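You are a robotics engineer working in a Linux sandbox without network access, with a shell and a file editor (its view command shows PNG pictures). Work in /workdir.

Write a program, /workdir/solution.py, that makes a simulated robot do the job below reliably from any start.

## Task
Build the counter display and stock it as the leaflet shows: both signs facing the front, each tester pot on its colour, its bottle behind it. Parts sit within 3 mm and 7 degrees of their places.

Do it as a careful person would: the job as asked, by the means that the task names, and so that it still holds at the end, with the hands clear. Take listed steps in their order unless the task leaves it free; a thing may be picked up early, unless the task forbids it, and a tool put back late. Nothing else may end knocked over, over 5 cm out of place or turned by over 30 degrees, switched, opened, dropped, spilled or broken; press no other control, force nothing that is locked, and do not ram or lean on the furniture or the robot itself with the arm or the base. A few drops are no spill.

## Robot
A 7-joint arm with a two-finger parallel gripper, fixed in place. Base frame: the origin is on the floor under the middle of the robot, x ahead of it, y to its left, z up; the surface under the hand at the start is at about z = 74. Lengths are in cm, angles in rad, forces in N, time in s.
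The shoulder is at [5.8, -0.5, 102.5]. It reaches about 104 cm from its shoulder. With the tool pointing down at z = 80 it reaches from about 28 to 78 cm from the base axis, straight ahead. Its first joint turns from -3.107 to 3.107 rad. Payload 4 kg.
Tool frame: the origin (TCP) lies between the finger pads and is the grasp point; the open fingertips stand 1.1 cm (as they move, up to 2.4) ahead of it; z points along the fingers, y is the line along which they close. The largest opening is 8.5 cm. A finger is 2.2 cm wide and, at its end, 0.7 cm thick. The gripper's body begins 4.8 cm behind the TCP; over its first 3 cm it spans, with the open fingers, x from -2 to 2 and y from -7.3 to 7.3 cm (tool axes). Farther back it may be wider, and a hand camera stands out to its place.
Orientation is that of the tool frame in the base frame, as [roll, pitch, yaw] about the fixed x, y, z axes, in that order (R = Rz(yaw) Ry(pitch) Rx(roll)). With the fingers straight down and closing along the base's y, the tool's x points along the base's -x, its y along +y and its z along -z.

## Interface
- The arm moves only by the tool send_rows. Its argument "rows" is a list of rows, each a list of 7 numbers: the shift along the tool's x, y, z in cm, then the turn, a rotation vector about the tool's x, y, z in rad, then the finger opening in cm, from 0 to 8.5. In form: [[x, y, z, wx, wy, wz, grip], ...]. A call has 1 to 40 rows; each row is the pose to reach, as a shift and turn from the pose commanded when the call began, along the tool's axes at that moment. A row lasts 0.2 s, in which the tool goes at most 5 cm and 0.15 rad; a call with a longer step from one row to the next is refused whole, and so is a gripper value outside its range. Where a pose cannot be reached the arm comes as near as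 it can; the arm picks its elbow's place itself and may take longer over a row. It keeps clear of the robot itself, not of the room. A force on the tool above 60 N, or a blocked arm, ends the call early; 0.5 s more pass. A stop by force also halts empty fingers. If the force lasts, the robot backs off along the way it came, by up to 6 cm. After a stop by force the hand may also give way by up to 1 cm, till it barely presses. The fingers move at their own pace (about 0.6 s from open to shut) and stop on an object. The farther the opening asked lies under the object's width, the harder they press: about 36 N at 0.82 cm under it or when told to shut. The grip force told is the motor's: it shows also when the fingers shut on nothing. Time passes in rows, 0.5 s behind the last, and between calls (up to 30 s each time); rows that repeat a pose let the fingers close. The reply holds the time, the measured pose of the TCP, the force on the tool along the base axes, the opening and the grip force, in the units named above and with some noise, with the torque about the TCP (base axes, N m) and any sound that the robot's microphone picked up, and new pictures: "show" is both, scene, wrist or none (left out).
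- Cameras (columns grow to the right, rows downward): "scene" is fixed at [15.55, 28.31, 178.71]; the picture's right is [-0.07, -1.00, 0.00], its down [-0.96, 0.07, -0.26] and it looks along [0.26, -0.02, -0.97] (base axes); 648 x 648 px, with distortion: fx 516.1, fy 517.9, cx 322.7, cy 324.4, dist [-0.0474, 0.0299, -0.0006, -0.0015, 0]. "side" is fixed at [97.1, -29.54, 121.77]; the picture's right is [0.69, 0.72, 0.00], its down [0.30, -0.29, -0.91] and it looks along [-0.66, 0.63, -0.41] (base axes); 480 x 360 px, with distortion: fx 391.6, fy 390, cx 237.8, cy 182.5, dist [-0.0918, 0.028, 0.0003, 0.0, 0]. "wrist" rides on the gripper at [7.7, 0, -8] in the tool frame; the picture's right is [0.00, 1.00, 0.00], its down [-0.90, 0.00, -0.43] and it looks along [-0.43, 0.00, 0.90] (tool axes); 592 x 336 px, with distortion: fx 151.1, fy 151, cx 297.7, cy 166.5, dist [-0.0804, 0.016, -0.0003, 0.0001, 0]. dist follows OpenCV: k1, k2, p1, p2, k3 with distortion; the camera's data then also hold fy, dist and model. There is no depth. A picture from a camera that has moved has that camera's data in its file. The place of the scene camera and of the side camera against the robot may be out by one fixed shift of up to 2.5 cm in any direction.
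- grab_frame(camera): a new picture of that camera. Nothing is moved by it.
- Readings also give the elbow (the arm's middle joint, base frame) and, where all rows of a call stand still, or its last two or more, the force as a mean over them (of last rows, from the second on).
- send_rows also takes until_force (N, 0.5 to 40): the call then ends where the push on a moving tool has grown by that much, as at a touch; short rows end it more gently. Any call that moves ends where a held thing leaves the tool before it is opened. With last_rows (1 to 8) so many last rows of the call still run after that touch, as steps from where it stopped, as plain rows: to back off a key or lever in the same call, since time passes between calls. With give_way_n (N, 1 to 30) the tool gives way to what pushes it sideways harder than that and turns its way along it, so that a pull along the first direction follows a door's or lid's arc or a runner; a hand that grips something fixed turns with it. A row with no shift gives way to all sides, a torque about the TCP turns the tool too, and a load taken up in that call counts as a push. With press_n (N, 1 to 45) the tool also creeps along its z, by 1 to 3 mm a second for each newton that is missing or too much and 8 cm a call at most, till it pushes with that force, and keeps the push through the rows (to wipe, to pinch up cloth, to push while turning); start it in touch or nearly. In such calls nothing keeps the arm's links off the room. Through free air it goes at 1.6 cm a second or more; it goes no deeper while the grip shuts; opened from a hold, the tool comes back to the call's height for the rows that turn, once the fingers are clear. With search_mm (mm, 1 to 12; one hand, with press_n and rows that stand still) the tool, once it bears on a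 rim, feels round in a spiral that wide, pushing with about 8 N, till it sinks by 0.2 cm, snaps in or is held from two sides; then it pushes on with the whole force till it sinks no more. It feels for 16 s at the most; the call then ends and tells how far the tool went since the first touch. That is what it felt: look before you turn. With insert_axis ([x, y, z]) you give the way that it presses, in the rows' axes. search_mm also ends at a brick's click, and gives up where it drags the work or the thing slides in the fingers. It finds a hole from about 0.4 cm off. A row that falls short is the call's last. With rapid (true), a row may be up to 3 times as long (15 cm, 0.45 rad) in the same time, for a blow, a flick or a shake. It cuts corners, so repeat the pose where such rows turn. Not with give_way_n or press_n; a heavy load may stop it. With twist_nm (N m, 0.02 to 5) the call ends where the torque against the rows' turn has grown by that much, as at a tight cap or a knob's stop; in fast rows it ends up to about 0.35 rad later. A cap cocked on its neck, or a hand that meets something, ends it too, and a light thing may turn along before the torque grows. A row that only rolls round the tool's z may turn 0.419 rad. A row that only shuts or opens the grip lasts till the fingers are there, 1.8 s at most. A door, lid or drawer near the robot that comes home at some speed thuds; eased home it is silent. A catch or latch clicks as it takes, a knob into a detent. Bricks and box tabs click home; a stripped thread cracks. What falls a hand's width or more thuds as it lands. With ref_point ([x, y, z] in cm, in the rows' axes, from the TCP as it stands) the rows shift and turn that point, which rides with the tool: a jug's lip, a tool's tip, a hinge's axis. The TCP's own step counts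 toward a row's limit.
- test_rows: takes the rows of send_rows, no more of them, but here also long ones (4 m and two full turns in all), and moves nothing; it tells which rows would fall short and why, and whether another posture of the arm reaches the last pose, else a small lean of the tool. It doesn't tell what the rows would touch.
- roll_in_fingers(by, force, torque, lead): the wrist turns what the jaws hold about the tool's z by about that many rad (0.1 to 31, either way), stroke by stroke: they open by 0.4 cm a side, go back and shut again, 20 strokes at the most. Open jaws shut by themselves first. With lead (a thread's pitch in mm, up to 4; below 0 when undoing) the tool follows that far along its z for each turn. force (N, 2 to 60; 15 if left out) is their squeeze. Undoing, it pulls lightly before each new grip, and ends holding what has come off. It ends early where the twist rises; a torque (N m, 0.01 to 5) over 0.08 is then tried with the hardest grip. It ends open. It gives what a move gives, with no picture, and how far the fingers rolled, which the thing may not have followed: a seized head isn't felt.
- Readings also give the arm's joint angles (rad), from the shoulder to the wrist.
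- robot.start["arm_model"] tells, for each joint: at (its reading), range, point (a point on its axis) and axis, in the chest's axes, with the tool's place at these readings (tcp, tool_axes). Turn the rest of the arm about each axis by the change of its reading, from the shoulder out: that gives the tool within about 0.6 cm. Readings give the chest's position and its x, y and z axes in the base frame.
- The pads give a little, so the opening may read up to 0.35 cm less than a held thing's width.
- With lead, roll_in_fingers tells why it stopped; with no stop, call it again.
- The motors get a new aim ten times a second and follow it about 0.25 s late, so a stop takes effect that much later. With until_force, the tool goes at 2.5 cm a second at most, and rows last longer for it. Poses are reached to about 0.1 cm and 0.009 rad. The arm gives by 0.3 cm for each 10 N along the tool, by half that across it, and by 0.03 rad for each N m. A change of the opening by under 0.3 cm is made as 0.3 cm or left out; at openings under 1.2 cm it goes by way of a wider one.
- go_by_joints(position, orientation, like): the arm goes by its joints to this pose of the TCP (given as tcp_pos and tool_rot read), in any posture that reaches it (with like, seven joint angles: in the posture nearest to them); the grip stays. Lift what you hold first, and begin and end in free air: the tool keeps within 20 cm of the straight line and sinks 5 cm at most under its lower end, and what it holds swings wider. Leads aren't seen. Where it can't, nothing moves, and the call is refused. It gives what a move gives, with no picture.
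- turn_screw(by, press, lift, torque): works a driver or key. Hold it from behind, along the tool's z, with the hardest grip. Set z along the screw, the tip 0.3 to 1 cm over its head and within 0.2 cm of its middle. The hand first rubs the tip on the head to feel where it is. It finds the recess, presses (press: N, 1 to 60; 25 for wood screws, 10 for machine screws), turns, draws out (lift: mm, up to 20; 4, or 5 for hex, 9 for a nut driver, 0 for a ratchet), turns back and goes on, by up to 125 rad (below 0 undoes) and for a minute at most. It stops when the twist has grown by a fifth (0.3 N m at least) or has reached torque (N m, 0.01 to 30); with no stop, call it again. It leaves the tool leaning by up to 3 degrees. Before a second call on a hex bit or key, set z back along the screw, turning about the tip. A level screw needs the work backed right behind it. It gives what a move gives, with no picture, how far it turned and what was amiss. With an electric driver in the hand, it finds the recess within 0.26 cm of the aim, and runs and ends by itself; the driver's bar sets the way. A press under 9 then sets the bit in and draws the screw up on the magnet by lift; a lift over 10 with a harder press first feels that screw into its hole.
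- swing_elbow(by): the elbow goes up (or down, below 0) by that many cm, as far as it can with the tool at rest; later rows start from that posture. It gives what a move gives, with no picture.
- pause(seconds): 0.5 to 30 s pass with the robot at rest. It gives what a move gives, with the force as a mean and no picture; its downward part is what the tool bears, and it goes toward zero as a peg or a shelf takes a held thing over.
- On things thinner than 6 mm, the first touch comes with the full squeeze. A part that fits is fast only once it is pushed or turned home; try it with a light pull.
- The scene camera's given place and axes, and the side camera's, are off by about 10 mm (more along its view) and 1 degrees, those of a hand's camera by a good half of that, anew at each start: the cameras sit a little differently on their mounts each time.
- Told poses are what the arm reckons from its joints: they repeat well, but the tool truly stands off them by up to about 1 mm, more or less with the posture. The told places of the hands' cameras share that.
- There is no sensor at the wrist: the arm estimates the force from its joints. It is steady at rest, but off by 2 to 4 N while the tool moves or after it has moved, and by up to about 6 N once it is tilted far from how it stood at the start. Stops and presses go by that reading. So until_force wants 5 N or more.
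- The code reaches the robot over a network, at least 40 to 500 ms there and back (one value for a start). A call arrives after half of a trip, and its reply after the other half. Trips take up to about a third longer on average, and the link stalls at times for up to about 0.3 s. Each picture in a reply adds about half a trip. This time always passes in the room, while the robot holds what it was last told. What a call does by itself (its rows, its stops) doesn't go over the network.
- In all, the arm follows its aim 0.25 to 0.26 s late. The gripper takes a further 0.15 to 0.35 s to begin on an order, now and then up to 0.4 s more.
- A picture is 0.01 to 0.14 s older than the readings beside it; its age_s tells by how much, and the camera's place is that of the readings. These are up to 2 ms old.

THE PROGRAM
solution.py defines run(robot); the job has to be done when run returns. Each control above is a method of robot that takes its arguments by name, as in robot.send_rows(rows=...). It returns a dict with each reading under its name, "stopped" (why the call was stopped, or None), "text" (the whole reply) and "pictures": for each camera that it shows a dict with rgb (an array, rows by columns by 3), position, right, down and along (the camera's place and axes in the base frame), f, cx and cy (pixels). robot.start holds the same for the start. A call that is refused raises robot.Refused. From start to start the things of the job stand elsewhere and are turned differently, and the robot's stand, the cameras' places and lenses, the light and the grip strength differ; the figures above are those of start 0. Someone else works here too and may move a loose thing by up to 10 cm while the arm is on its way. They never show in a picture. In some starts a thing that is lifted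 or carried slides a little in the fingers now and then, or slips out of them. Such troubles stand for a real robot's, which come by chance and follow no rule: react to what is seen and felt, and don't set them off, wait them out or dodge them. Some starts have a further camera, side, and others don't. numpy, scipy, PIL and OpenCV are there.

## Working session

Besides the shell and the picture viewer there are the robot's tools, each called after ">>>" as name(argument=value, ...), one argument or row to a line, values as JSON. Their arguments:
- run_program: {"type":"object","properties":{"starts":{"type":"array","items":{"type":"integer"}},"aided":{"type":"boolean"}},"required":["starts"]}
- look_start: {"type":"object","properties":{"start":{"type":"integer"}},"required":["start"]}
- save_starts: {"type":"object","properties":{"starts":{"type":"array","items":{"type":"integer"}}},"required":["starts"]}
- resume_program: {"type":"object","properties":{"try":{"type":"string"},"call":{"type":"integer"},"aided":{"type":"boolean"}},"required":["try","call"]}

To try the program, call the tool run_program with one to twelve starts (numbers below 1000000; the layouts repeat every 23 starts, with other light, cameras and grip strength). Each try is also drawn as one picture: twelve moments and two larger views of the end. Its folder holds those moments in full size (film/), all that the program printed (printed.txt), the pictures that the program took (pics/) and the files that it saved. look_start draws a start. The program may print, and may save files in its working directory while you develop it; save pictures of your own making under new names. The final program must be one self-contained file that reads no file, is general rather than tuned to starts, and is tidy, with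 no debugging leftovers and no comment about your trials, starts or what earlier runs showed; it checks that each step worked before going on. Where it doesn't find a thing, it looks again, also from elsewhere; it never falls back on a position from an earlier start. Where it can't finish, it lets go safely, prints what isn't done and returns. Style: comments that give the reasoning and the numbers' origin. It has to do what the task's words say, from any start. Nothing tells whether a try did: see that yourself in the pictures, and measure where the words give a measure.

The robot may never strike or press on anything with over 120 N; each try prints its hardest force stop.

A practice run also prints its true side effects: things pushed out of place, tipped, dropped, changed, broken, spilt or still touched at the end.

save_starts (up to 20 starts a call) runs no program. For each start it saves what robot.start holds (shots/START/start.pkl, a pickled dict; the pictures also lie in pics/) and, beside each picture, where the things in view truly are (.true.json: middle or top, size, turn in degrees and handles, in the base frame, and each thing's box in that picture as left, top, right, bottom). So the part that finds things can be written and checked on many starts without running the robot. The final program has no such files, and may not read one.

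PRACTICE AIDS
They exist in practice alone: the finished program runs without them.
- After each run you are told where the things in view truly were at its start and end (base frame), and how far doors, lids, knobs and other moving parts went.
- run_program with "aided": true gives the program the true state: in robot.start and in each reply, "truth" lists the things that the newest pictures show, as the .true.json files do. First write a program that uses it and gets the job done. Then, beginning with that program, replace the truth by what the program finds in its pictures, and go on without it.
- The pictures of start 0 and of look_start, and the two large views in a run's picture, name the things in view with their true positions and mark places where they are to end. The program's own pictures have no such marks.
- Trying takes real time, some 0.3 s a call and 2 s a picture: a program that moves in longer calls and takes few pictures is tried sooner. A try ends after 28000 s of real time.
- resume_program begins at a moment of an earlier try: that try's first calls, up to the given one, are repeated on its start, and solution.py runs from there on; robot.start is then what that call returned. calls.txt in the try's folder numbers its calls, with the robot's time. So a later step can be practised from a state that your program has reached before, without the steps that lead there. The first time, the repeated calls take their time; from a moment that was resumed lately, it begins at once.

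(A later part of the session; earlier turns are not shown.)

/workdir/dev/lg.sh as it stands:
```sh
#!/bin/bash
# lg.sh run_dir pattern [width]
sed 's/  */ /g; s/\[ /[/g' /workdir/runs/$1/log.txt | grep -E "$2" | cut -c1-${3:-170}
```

```bash
cd /workdir && dev/lg.sh 010_start3 "=====|TROUBLE|^spot side|^agree|DRAW|base\?|^plan" 170 | head -24; dev/lg.sh 010_start3 "." 200 | sed -n '/DRAW/,/base?/p' | cut -c1-150 | head -16
```

```text
agree [0.917 0.963 0.986 0.969 0.979 0.983]
spot side 1.19 [(1.19, 0.92, 5), (0.82, 0.59, 3), (0.81, 0.58, 1), (0.8, 0.55, 3)] truth-off [35.15 23.18 -0.01] tilt 0
spot side 1.0 [(1.11, 0.84, 3), (0.82, 0.59, 3), (0.81, 0.58, 1), (0.8, 0.55, 3)] NONE
===== side
DRAW 4.25
base? 0.988 328 truth-off [0.01 -0.01 -0.06] tilt 0
TROUBLE side no grasp suits it [57.57 33.35 94.94] truth-off [27.19 -20.35 13.89] tilt 0
spot side 1.0 [(0.85, 0.67, 5), (0.76, 0.57, 4), (0.69, 0.55, 5), (0.65, 0.5, 7)] NONE
spot side 1.24 [(1.24, 0.96, 4), (1.16, 0.95, 7), (1.05, 0.92, 90), (0.94, 0.65, 4)] truth-off [34.18 22.35 -0.01] tilt 0
spot side 1.0 [(0.81, 0.62, 4), (0.74, 0.6, 5), (0.74, 0.54, 4), (0.72, 0.57, 14)] NONE
spot side 1.25 [(1.25, 0.96, 4), (1.13, 0.9, 7), (0.98, 0.66, 4), (0.94, 0.67, 9)] truth-off [34.27 22.44 -0.01] tilt 0
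spot side 1.0 [(0.74, 0.6, 5), (0.71, 0.57, 8), (0.68, 0.47, 4), (0.67, 0.52, 3)] NONE
spot side 1.25 [(1.25, 0.96, 4), (1.17, 0.95, 5), (0.96, 0.63, 4), (0.93, 0.65, 4)] truth-off [34.54 22.87 -0.01] tilt 0
spot side 1.0 [(0.86, 0.67, 4), (0.84, 0.7, 4), (0.75, 0.54, 3), (0.74, 0.6, 9)] NONE
spot side 1.23 [(1.23, 0.97, 4), (1.15, 0.95, 6), (0.92, 0.67, 7), (0.92, 0.66, 5)] truth-off [34.27 22.48 -0.01] tilt 0
TROUBLE side it is nowhere to be seen [39.47 39.84 99.98] truth-off [8.6 -13.41 19. ] tilt 0
spot side 1.0 [(0.69, 0.56, 6), (0.68, 0.55, 15), (0.67, 0.51, 3), (0.65, 0.46, 4)] NONE
spot side 1.24 [(1.24, 0.98, 4), (1.13, 0.94, 8), (0.95, 0.64, 4), (0.93, 0.66, 7)] truth-off [34.17 22.29 -0.01] tilt 0
spot side 1.0 [(0.76, 0.63, 16), (0.71, 0.54, 0), (0.68, 0.49, 4), (0.64, 0.49, 3)] NONE
spot side 1.22 [(1.22, 0.96, 4), (1.13, 0.92, 6), (0.95, 0.63, 4), (0.9, 0.68, 10)] truth-off [33.57 21.63 -0.01] tilt 0
spot side 1.0 [(0.77, 0.64, 6), (0.75, 0.55, 3), (0.72, 0.58, 7), (0.72, 0.53, 0)] NONE
spot side 1.23 [(1.23, 0.96, 5), (1.12, 0.91, 6), (0.93, 0.63, 4), (0.91, 0.66, 11)] truth-off [34.07 22.19 -0.01] tilt 0
spot side 1.0 [(0.8, 0.6, 4), (0.75, 0.61, 9), (0.74, 0.6, 5), (0.67, 0.51, 3)] NONE
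spot side 1.25 [(1.25, 0.97, 4), (1.18, 0.95, 7), (0.96, 0.7, 11), (0.93, 0.8, 92)] truth-off [34.22 22.4 -0.01] tilt 0
DRAW 4.25
 [68s] rows 9 [58.12 34.08 82.62] F [-1.2 -0.5 -0.6] M [0.3 -0.04 -0.02] w 0.0 ff 27.0 q [1. 1.1 0.9 1.1 -0.8 1.3 -2. ] 
 view 10
fit base sup 0.995 267 d [0.019 -0.003 -0.013 0. -0.001 0. ] truth-off [0.08 -0.05 -0.06] tilt 0
 [70s] rows 5 [58.13 34.15 79.06] F [-2.2 0.6 -0.3] M [-0.05 -0.29 0.07] w 0.0 ff 26.8 q [0.9 1.1 0.9 1.1 -0.8 1.3 -1.9] 
 [72s] rows 7 until_force=8 [58.1 34. 77.65] F [-1.7 1.2 1.1] M [-0.15 -0.32 0.03] w 0.0 ff 26.2 q [0.9 1.1 0.9 1.1 -0.8 1.2 -1.9] 
 [76s] rows 18 until_force=25 [54.81 30.76 77.7 ] F [2.8 3.6 0.7] M [0.04 0.11 -0.04] w 0.0 ff 23.1 q [1. 1.1 0.9 1.4 -0.9 1.1 -1.8] 
 [78s] rows 5 [54.98 30.92 77.55] F [-1. 1.2 0.2] M [-0.08 -0.1 -0.07] w 0.0 ff 26.8 q [1. 1.1 0.9 1.4 -0.9 1.1 -1.8] 
 [80s] rows 8 [54.99 30.94 82.6 ] F [-1.6 1.9 -1.5] M [-0.16 -0.15 -0.24] w 0.0 ff 26.9 q [1. 1. 0.9 1.3 -0.8 1.2 -1.9] 
 [83s] rows 9 [57.57 33.35 94.94] F [-2.3 1.5 -0.8] M [0.05 -0.34 -0.04] w 0.0 ff 26.4 q [1. 0.9 1. 1. -0.8 1.6 -2.2] 
 view 11
base? 0.988 328 truth-off [0.01 -0.01 -0.06] tilt 0
```

```bash
cd /workdir/dev; ls; wc -l p*.py; cat p1_geom.py
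```

```text
ba0.pkl
ba0.py
ba1.py
build.sh
cal.pkl
explore0.pkl
lg.sh
lib0.py
old_p1.txt
old_p2.txt
old_p4.txt
p0_debug.py
p1_geom.py
p2_vision.py
p3_arm.py
p4_bench.py
p5_job.py
t_cal.py
t_common.py
t_det.py
t_ex0.py
t_geo.py
t_hand.py
t_moved.py
t_run.py
t_slide.py
t_spot.py
v0.py
x_limit.py
   29 p0_debug.py
  270 p1_geom.py
  235 p2_vision.py
  134 p3_arm.py
  351 p4_bench.py
  444 p5_job.py
 1463 total
import collections
import functools
import itertools

import cv2
import numpy as np
from scipy.ndimage import gaussian_filter1d, maximum_filter
from scipy.optimize import least_squares, linear_sum_assignment
from scipy.spatial.transform import Rotation

inv, norm = np.linalg.inv, np.linalg.norm
UP = np.array([0.0, 0.0, 1.0])


# ---------------------------------------------------------------- poses (4 x 4, cm)

def pose(at=(0, 0, 0), yaw=0.0, pitch=0.0, roll=0.0):
    T = np.eye(4)
    T[:3, :3] = Rotation.from_euler("xyz", [roll, pitch, yaw]).as_matrix()
    T[:3, 3] = at
    return T


def twist(v):
    """The pose for a shift v[:3] and a rotation vector v[3:6]."""
    T = pose(v[:3])
    T[:3, :3] = Rotation.from_rotvec(v[3:6]).as_matrix()
    return T


def untwist(T):
    return np.r_[T[:3, 3], Rotation.from_matrix(T[:3, :3]).as_rotvec()]


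def apply(T, points):
    return np.asarray(points) @ T[:3, :3].T + T[:3, 3]


def raised(T, dz):
    return pose((0, 0, dz)) @ T


def yaw_of(T):
    return np.arctan2(T[1, 0], T[0, 0])


def tilt_of(T):
    return np.arccos(np.clip(T[2, 2], -1, 1))


def wrap(angle):
    return (angle + np.pi) % (2 * np.pi) - np.pi


def unit(v):
    return v / np.maximum(norm(v, axis=-1, keepdims=True), 1e-9)


# ---------------------------------------------------------------- shapes

class Solid:
    """A box, or a cylinder about z, given by its middle and its size."""

    def __init__(self, middle, size, is_round=False):
        self.middle, self.half, self.is_round = np.array(middle, float), np.array(size) / 2, is_round

    def distance(self, points):
        """Signed distance of the points from the surface."""
        d = np.abs(points - self.middle)
        if self.is_round:
            d = np.stack([np.hypot(d[..., 0], d[..., 1]), d[..., 2]], -1) - self.half[1:]
        else:
            d = d - self.half
        return norm(np.maximum(d, 0), axis=-1) + np.minimum(d.max(-1), 0)

    def blocks(self, eye, points, grow=0.0, upto=1.0):
        """Which rays from the eye meet the solid within `upto` times the way to the points."""
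        start, ray, half = eye - self.middle, points - eye + 1e-9, self.half + grow
        a, b = (-half - start) / ray, (half - start) / ray
        enter, leave = np.minimum(a, b).max(-1), np.maximum(a, b).min(-1)
        if self.is_round:
            rr = (ray[..., :2] ** 2).sum(-1)
            nearest = -(ray[..., :2] @ start[:2]) / rr
            chord = nearest ** 2 - (start[:2] @ start[:2] - half[0] ** 2) / rr
            root = np.where(chord > 0, np.sqrt(np.abs(chord)), -1.0)
            enter, leave = np.maximum(enter, nearest - root), np.minimum(leave, nearest + root)
        return (0 < enter) & (enter < leave) & (enter < upto)

    def skin(self):
        """Points all over the surface, at most about a centimetre apart."""
        grid = np.stack(np.meshgrid(*(np.linspace(-1, 1, 2 + int(2 * h)) for h in self.half)), -1).reshape(-1, 3)
        grid = grid[np.abs(grid).max(1) > 0.999]
        if self.is_round:
            grid[:, :2] = unit(grid[:, :2]) * np.abs(grid[:, :2]).max(1, keepdims=True)
        return grid * self.half + self.middle

    def wires(self, eye):
        """Points and tangents of all lines that may form the outline seen from the eye."""
        points, tangents = [], []
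        if self.is_round:
            toward = eye - self.middle
            graze = np.arccos(min(1.0, self.half[0] / max(np.hypot(*toward[:2]), 1e-6)))
            for s in (-1, 1):
                ring = around(28)
                points.append(ring * self.half[0] + s * self.half[2] * UP)
                tangents.append(np.cross(UP, ring))
                a = np.arctan2(toward[1], toward[0]) + s * graze
                line = spread(2 * self.half[2])[:, None] * UP
                points.append(line + self.half[0] * np.array([np.cos(a), np.sin(a), 0]))
                tangents.append(np.tile(UP, (len(line), 1)))
        else:
            for k, s, t in itertools.product(range(3), (-1, 1), (-1, 1)):
                line = spread(2 * self.half[k])[:, None] * np.eye(3)[k]
                points.append(line + np.roll([0, s, t], k) * self.half)
                tangents.append(np.tile(np.eye(3)[k], (len(line), 1)))
        return np.vstack(points) + self.middle, np.vstack(tangents)


def spread(length):
    """Places along a line; they keep off its corners, which the lens's blur rounds."""
    n = int(np.clip(length / 0.3, 2, 28))
    return np.linspace(-1, 1, n) * max(length / 2 - 0.2, length / 8)


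def around(n):
    a = np.arange(n) * 2 * np.pi / n
    return np.stack([np.cos(a), np.sin(a), 0 * a], 1)


def rectangle(middle, width, height, sign, across=(0, 1, 0)):
    """Points on a rectangle, and at each the way from its brighter to its darker side."""
    x, y = np.array([1.0, 0, 0]), np.array(across, float)
    points, ways = [], []
    for s, (a, la, b, lb) in itertools.product((-1, 1), ((x, width, y, height), (y, height, x, width))):
        line = spread(la)[:, None] * a + s * b * lb / 2 + middle
        points.append(line)
        ways.append(np.tile(sign * s * b, (len(line), 1)))
    return np.vstack(points), np.vstack(ways)


def circle(middle, diameter, sign):
    return around(20) * diameter / 2 + middle, sign * around(20)


class Shape:
    """A part's model. Its origin is the middle of its underside, its front is -y, the fingers close along y.

    `rims` are lines of known contrast on the face whose normal is `face`; `holes` are cut out of the
    top; `tinted` are the solids that show a tester's colour; `seam` is the height of a lid's lower edge.
    """

    def __init__(self, name, solids, rims=(), face=UP, holes=(), tinted=None, seam=None):
        self.name, self.solids, self.face, self.holes, self.seam = name, solids, np.array(face, float), holes, seam
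        self.rims = [np.vstack([r[k] for r in rims] + [np.zeros((0, 3))]) for k in (0, 1)]
        self.tinted, self.is_round = tinted or solids, solids[0].is_round
        self.height = max(s.middle[2] + s.half[2] for s in solids)
        self.half = np.r_[np.max([s.half[:2] for s in solids], axis=0), self.height / 2]

    def skin(self):
        points = np.vstack([s.skin() for s in self.solids])
        return points[self.distance(points) > -0.05]

    def blocks(self, eye, points, grow=0.0, upto=1.0):
        return np.any([s.blocks(eye, points, grow, upto) for s in self.solids], axis=0)

    def distance(self, points):
        return np.min([s.distance(points) for s in self.solids], axis=0)

    def edges(self, eye):
        """The edges seen from the eye: points, tangents, ways outward, and which are darker outward."""
        points, ways = self.rims
        facing = unit(eye - points) @ self.face > 0.25  # seen flatter, neighbouring rims run together
        lines = [(points[facing], np.cross(self.face, ways[facing]), ways[facing], True)]
        if self.seam:
            ring = around(28)
            points = ring * self.half[0] + self.seam * UP
            facing = (unit(eye - points) * ring).sum(1) > 0.25
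            lines.append((points[facing], np.cross(UP, ring[facing]), np.tile(UP, (facing.sum(), 1)), False))
        if not self.holes:  # a wooden board's lower edges drown in its shadow
            p, t = (np.vstack(a) for a in zip(*(s.wires(eye) for s in self.solids)))
            out = unit(np.cross(t, p - eye))
            plus, minus = (self.blocks(eye, p + s * 0.02 * out, upto=9) for s in (1, -1))
            out[plus] *= -1
            lines.append((p[plus != minus], t[plus != minus], out[plus != minus], False))
        points, tangents, ways = (np.vstack([line[k] for line in lines]) for k in range(3))
        return points, tangents, ways, np.concatenate([np.full(len(line[0]), line[3]) for line in lines])


# The kit's sizes, measured in close views of the hand camera. Each hole is about 0.06 cm wider
# than what goes into it.
PITCH, SLOT_X = 4.8, 12.8  # from well to well; from the middle to a side's slot
BASE_SLOT_Y, BASE_WELL_Y, BASE_GROOVE_Y = 4.3, -2.6, -6.3
STEP_WELL_Y, STEP_GROOVE_Y = -0.9, 1.8
STEP_TOP = 1.8 + 4.5 + 1.4  # over the table, when the step lies on the sides' shoulders


def board(name, size, slot_y, well_y, well, groove_y, groove):
    top = size[2]
    holes = [Solid((s * SLOT_X, slot_y, top), (0.86, 3.66, 1)) for s in (-1, 1)]
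    holes.append(Solid((0, groove_y, top), (*groove, 1)))
    holes += [Solid((i * PITCH, well_y, top), (well, well, 1), True) for i in range(-2, 3)]
    rims = [rectangle((0, 0, top), *size[:2], 1)]
    rims += [circle(h.middle, 2 * h.half[0], -1) if h.is_round else rectangle(h.middle, *2 * h.half[:2], -1)
             for h in holes]
    return Shape(name, [Solid((0, 0, top / 2), size)], rims, holes=holes)


def sign_board(name, size, margin):
    """A white board with a dark print on its front."""
    print_rim = rectangle((0, -size[1] / 2, size[2] / 2), size[0] - 2 * margin, size[2] - 2 * margin, -1, UP)
    return Shape(name, [Solid((0, 0, size[2] / 2), size)], [print_rim], face=(0, -1, 0))


def drum(diameter, low, high):
    return Solid((0, 0, (low + high) / 2), (diameter, diameter, high - low), True)


BASE = board("base", (29, 15, 1.8), BASE_SLOT_Y, BASE_WELL_Y, 3.56, BASE_GROOVE_Y, (12.13, 0.48))
STEP = board("step", (28.6, 5.6, 1.4), 0, STEP_WELL_Y, 2.72, STEP_GROOVE_Y, (20.13, 0.56))
SIDE = Shape("side", [Solid((0, 0, 3.25), (0.8, 5.4, 4.5)), Solid((0, 0, 3.25), (0.8, 3.56, 6.5))])
HEADER = sign_board("header board", (20, 0.5, 12.6), 0.05)
SIGN = sign_board("front sign", (12, 0.4, 2.9), 0.12)
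# The testers' ends are rounded, so their outlines look a little shorter than 3.2 and 7.2 cm.
POT = Shape("pot", [drum(3.38, 0.08, 3.17)], [circle((0, 0, 3.17), 3.36, 1)], tinted=[drum(3.38, 2.3, 3.17)], seam=2.1)
BOTTLE = Shape("bottle", [drum(2.6, 0.08, 5.1), drum(2.08, 5.1, 7.15)], [circle((0, 0, 7.15), 2.06, 1)])


def tip_ahead(opening):
    """How far the fingertips stand ahead of the TCP: 1.1 cm when open, 2.4 when shut, on a 5.75 cm link."""
    return 1.1 + np.sqrt(5.75 ** 2 - (opening / 2 - 0.55) ** 2) - 4.4


@functools.lru_cache(None)
def hand_shape(opening):
    """The gripper in the tool frame, from its given sizes and its outline in the pictures."""
    tip, half = tip_ahead(opening), opening / 2
    solids = [Solid((0, 0, -8.5), (7.5, 7.5, 4), True), Solid((0, 0, -20), (8.4, 8.4, 20), True),
              Solid((-4.7, 0, -8.5), (2.2, 3.4, 4)), Solid((8.4, 0, -9.7), (3.8, 3.4, 3.6)),
              Solid((6.3, 0, -15), (4.6, 9.4, 3.4))]
    # Each finger hangs on two links, which swing out as it opens; small boxes follow them in y and z.
    swing = 0.7 - np.arcsin((half - 0.55) / 5.75) - 0.12
    knuckle = (3.06 + 3.17 * np.cos(swing), -9 + 3.17 * np.sin(swing))
    links = (((half + 0.8, tip - 5.1), (1.3, -8.4), 3.9), ((half + 2.5, tip - 5.7), knuckle, 2.7),
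             ((half + 1.2, tip - 4.0), (half + 2.5, tip - 5.7), 1.6), (knuckle, (3.1, -9), 2.7))
    for s in (-1, 1):
        solids += [Solid((0, s * (half + 0.35), tip - 1.9), (2.2, 0.7, 3.8)),
                   Solid((0, s * (half + 1.0), tip - 2.4), (1.5, 0.7, 3.6))]
        for start, end, width in links:
            solids += [Solid((0, s * y, z), (width, 1.2, 1.2)) for y, z in np.linspace(start, end, 4, False)]
    return Shape("hand", solids)


class Thing:
    """A part in the room: its shape, its pose while that is known and, for a tester, its hue.

    `sunk` is how much of its foot is hidden in a holder or a hole; `host` is what it has been put into;
    `last` is where it was before it got lost; `home` is the pose that it was first taken from.
    """

    def __init__(self, shape, place=None, hue=None, sunk=0.0):
        self.shape, self.place, self.hue, self.sunk = shape, place, hue, sunk
        self.host = self.last = self.home = None

    @property
    def middle(self):
        return apply(self.place, self.shape.half[2] * UP)

    def distance(self, points):
        return self.shape.distance(apply(inv(self.place), points))
```

```bash
cd /workdir/dev; cat p2_vision.py
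```

```text
# ---------------------------------------------------------------- seeing

class Lens:
    """A camera's told data and the corrections to them: mount (6), focal length, centre (2), bloom."""

    def __init__(self, picture, carrier):
        told = np.eye(4)
        told[:3] = np.stack([picture[k] for k in ("right", "down", "along", "position")], 1)
        self.told = inv(carrier) @ twist(untwist(told))
        self.focal = np.array([picture["f"], picture.get("fy", picture["f"])])
        self.centre = np.array([picture["cx"], picture["cy"]])
        self.dist = picture.get("dist", np.zeros(5))
        self.white = np.ones(3)
        self.correct(np.zeros(10))

    def correct(self, fix):
        self.fix, self.mount = fix, self.told @ twist(fix)

    def project(self, points):
        """Pixels of points in the camera's frame; what is behind or far aside lands off the picture."""
        depth = np.maximum(points[..., 2], 1e-3)
        x, y = np.clip(points[..., 0] / depth, -3, 3), np.clip(points[..., 1] / depth, -3, 3)
        k1, k2, p1, p2, k3 = self.dist
        rr = x * x + y * y
        gain = 1 + rr * (k1 + rr * (k2 + rr * k3))
        bent = np.stack([x * gain + 2 * p1 * x * y + p2 * (rr + 2 * x * x),
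                         y * gain + p1 * (rr + 2 * y * y) + 2 * p2 * x * y], -1)
        return bent * self.focal * (1 + self.fix[6]) + self.centre + self.fix[7:9]


class View:
    """A picture with the pose of what carries its camera, and what stood in front of it."""

    def __init__(self, picture, lens, carrier, screens):
        self.rgb, self.lens, self.carrier, self.screens = picture["rgb"].astype(np.float32), lens, carrier, screens

    @property
    def camera(self):
        return self.carrier @ self.lens.mount

    def project(self, points):
        return self.lens.project(apply(inv(self.camera), points))

    def sample(self, pixels):
        """Colours at a 2-d array of pixels, less the colour cast."""
        pixels = np.clip(pixels, -9, 9999).astype(np.float32)
        return cv2.remap(self.rgb, pixels[..., 0], pixels[..., 1], cv2.INTER_CUBIC,
                         borderMode=cv2.BORDER_REPLICATE) / self.lens.white

    def sees(self, points, others=()):
        """Which points lie in the picture with neither the robot nor another thing in front."""
        pixels = self.project(points)
        free = ((pixels > 5) & (pixels < np.array(self.rgb.shape[1::-1]) - 6)).all(-1)
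        for things, grow, upto in ((self.screens, 0.2, 1.0), (others, 0.06, 0.985)):
            for thing in things:
                back = inv(thing.place)
                free &= ~thing.shape.blocks(apply(back, self.camera[:3, 3]), apply(back, points), grow, upto)
        return free


class Match:
    """A shape's edges paired with the edges found within `reach` pixels of them in one view."""

    def __init__(self, view, thing, place, reach, others=()):
        points, tangents, ways, signed = thing.shape.edges(apply(inv(place), view.camera[:3, 3]))
        seen = view.sees(apply(place, points), others) & (points[:, 2] > thing.sunk - 0.01)
        self.view, self.points, self.expected = view, points[seen], int(seen.sum())
        self.found = self.normals = np.zeros((0, 2))
        self.fall = np.zeros(0)
        if not self.expected:
            return
        at, along, out = (view.project(apply(place, self.points + 0.02 * d))
                          for d in (0, tangents[seen], ways[seen]))
        along = unit(along - at)
        normals = along[:, ::-1] * [1, -1]
        normals *= np.sign(((out - at) * normals).sum(1))[:, None]
        steps = np.arange(-reach - 1.5, reach + 1.51, 0.25)
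        lines = at[:, None] + steps[:, None] * normals[:, None]
        profile = np.mean([view.sample(lines + k * along[:, None]) for k in (-0.8, 0, 0.8)], axis=0)
        slope = gaussian_filter1d(profile, 2, axis=1, order=1) * 4  # grey levels a pixel
        strength = norm(slope, axis=2)
        peak = (strength == maximum_filter(strength, (1, 3))) & (np.abs(steps) <= reach)
        peak &= ~(signed[seen, None] & (slope[..., 0] > 0))
        # Grain reaches about 4 levels a pixel. Among clear edges the nearest wins.
        merit = (peak & (strength > 6)) * np.minimum(strength, 25) * np.exp(-(steps / reach) ** 2)
        i = np.flatnonzero(merit.max(1) > 0)
        j = merit[i].argmax(1)
        a, b, c = (strength[i, j + k] for k in (-1, 0, 1))
        offset = steps[j] + 0.125 * (a - c) / np.minimum(a - 2 * b + c, -1e-6)
        self.points, self.normals = self.points[i], normals[i]
        self.found = at[i] + offset[:, None] * self.normals
        self.fall = -slope[i, j].sum(1) / b / np.sqrt(3)  # 1 where it gets darker outward

    def misses(self, place):
        """Pixels from each found edge to the model's. Bright faces bloom a little over dark ones."""
        gap = ((self.view.project(apply(place, self.points)) - self.found) * self.normals).sum(1)
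        return gap + self.view.lens.fix[9] * self.fall


class Fit:
    """A shape's pose fitted to the edges in some views.

    `slack` is the doubt in the guess, in cm along and rad about the axes of `frame`, which is the shape's
    own unless given. `support` is the share of the edges due to be seen that were found in place.
    """

    def __init__(self, thing, guess, views, slack, reaches=(5, 3, 2, 1.5), others=(), frame=None):
        frame = guess if frame is None else frame
        slack, v, within = np.array(slack, float), np.zeros(6), inv(frame) @ guess
        for reach in reaches:
            matches = [Match(view, thing, frame @ twist(v) @ within, reach, others) for view in views]
            for scale in (reach / 2, reach / 4, reach / 5):
                places = [frame @ twist(v + d) @ within for d in np.vstack([np.zeros(6), 1e-4 * np.eye(6)])]
                miss, *moved = (np.concatenate([m.misses(place) for m in matches]) for place in places)
                slopes = (np.array(moved) - miss) / 1e-4
                # Neighbouring points share their errors, so each counts as good to one pixel only.
                weighed = slopes / (1 + (miss / scale) ** 2)
                v = v - np.linalg.solve(weighed @ slopes.T + np.diag(slack ** -2), weighed @ miss + v / slack ** 2)
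        self.place, self.expected = frame @ twist(v) @ within, sum(m.expected for m in matches)
        miss = np.concatenate([m.misses(self.place) for m in matches])
        self.support = (1 / (1 + (miss / 0.8) ** 4)).sum() / max(self.expected, 20)


def calibrate(lens, sightings):
    """Corrects the lens so that all views agree on the level base; gives the base's pose.

    A sighting is a view with the base's pose as that view alone shows it. Views with the hand turned
    and leaning tell the mount's errors from the base's place.
    """
    slack = np.array([1, 1, 1.5, 0.015, 0.015, 0.015, 0.003, 1, 1, 0.3, 9, 9, 3, 0.3])
    matches = [Match(view, Thing(BASE), seen, 2) for view, seen in sightings]
    guess = pose(sightings[0][1][:3, 3], yaw_of(sightings[0][1]))
    x = np.r_[lens.fix, np.zeros(4)]

    def settle(x):
        lens.correct(x[:10].copy())
        return guess @ pose(x[10:13], x[13])

    def misses(x, scale):
        base = settle(x)
        miss = np.concatenate([m.misses(base) for m in matches])
        return np.r_[np.sign(miss) * scale * np.sqrt(np.log1p((miss / scale) ** 2)), x / slack]

    for scale in (3, 0.5):
        x = least_squares(misses, x, args=(scale,), x_scale=slack, max_nfev=15).x
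        matches = [Match(view, Thing(BASE), settle(x), 1.5) for view, _ in sightings]
    return settle(x)


def hue_of(rgb):
    """The colour less its grey, as a complex number: its angle is the hue, its size the saturation."""
    r, g, b = rgb[..., 0], rgb[..., 1], rgb[..., 2]
    return (r - (g + b) / 2 + 0.866j * (g - b)) / (rgb.max(-1) + 30)


def likeness(thing, rgb):
    """A value that is higher on the thing's top than around it; 1 is a clear contrast."""
    if thing.hue is not None:
        turned = hue_of(rgb) * np.exp(-1j * thing.hue)
        return np.maximum(turned.real - 0.9 * np.abs(turned.imag), 0) / 0.04
    if thing.shape.holes:
        return (2.5 * rgb[..., 0] - 1.5 * rgb[..., 2]) / 25  # wood: bright, and more red than blue
    return rgb.min(-1) / 15  # white


def candidates(thing, rest, views, middle, radius, count):
    """The likeliest poses, best first, of a thing that rests as `rest`, but for a shift and a turn about z.

    The views are laid onto level cuts through the thing, where they agree on the cut only; its
    outline is then compared with every place and turn.
    """
    shape = thing.shape
    cell, blur = (0.3, 1.3) if shape.holes else (0.2, 0.9)
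    skin = apply(rest, np.vstack([solid.skin() for solid in shape.tinted]))
    low, high = skin[:, 2].min(), skin[:, 2].max() - 0.01
    standing = abs(rest[2, 2]) > 0.5
    # The top alone is too faint on a bottle and too small on a side; a lying tester is widest at its axis.
    shares = (1, 0.8, 0.6) if standing and shape in (BOTTLE, SIDE) else (0.5,) if shape.is_round and not standing else (1,)

    def outline(picture):
        return cv2.GaussianBlur(picture, (0, 0), blur) - cv2.GaussianBlur(picture, (0, 0), 3 * blur)

    def plane(extent, share):
        line = np.arange(-int(extent / cell), int(extent / cell) + 1) * cell
        return np.stack([*np.meshgrid(line, line), np.full((len(line),) * 2, low + share * (high - low))], -1)

    size = norm(skin[:, :2], axis=1).max()
    total, weight = 0, 0.5 * len(shares)
    for share, view in itertools.product(shares, views):
        ground = plane(radius + size, share) + [middle[0], middle[1], 0]
        free = cv2.resize(view.sees(ground[::4, ::4]).astype(np.float32), ground.shape[:2])
        total = total + free * np.tanh(outline(likeness(thing, view.sample(view.project(ground)))))
        weight = weight + free
    evidence = (total / weight).astype(np.float32)
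    cut = apply(inv(rest), plane(size + 1.5, shares[len(shares) // 2]))
    inside = np.min([solid.distance(cut) for solid in shape.tinted], axis=0)
    for hole in shape.holes:
        inside = np.maximum(inside, -hole.distance(cut))
    stencil = outline(cv2.GaussianBlur((inside < 0).astype(np.float32), (0, 0), 0.5))
    stencil /= np.abs(stencil).sum()
    span = 2 * np.pi if shape.holes or shape.is_round and not standing else 0 if shape.is_round else np.pi
    best, best_yaw = np.full(evidence.shape, -1, np.float32), np.zeros(evidence.shape)
    for yaw in np.arange(0, span + 1e-3, 2 * cell / size):  # from turn to turn the ends move by 2 cells
        turn = cv2.getRotationMatrix2D((len(stencil) // 2,) * 2, -np.degrees(yaw), 1)
        score = cv2.filter2D(evidence, -1, cv2.warpAffine(stencil, turn, stencil.shape), borderType=0)
        best_yaw[score > best] = yaw
        best = np.maximum(best, score)
    peaks = np.argwhere((best == maximum_filter(best, int(2 / cell))) & (best > 0.05))
    peaks = sorted(map(tuple, peaks), key=lambda k: -best[k])[:count]
    return [(pose((*ground[k][:2], 0), best_yaw[k]) @ rest, best[k]) for k in peaks]


def colour_at(points, views, others=()):
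    """The median colour of these points over all views; black where none sees them."""
    colours = np.vstack([view.sample(view.project(points)[None])[0][view.sees(points, others)] for view in views])
    return np.median(colours, axis=0) if len(colours) else np.zeros(3)


def has_its_hue(thing, place, views, others):
    """Whether a tester there would show its own colour. The five hues lie 0.9 rad or more apart."""
    skin = np.vstack([solid.skin() for solid in thing.shape.tinted])
    hue = hue_of(colour_at(apply(place, skin[skin[:, 2] > 0.7 * thing.shape.height]), views,
                           [*others, Thing(thing.shape, place)]))
    return abs(hue) > 0.04 and abs(wrap(np.angle(hue) - thing.hue)) < 0.45


def print_on(sign, view, others):
    """How teal the face is that the sign turns to the view: 0.1 or more between the letters, 0 if blank."""
    half = sign.shape.half
    face = [(x * half[0], 0, z * half[2]) for x in np.linspace(-0.9, 0.9, 19) for z in (1.1, 1.4, 1.7)]
    face = apply(sign.place, face)
    red, green, _ = view.sample(view.project(face)[None])[0][view.sees(face, others)].T
    return np.percentile((green - red) / (green + red + 10), 75) if len(red) else 0.0
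```

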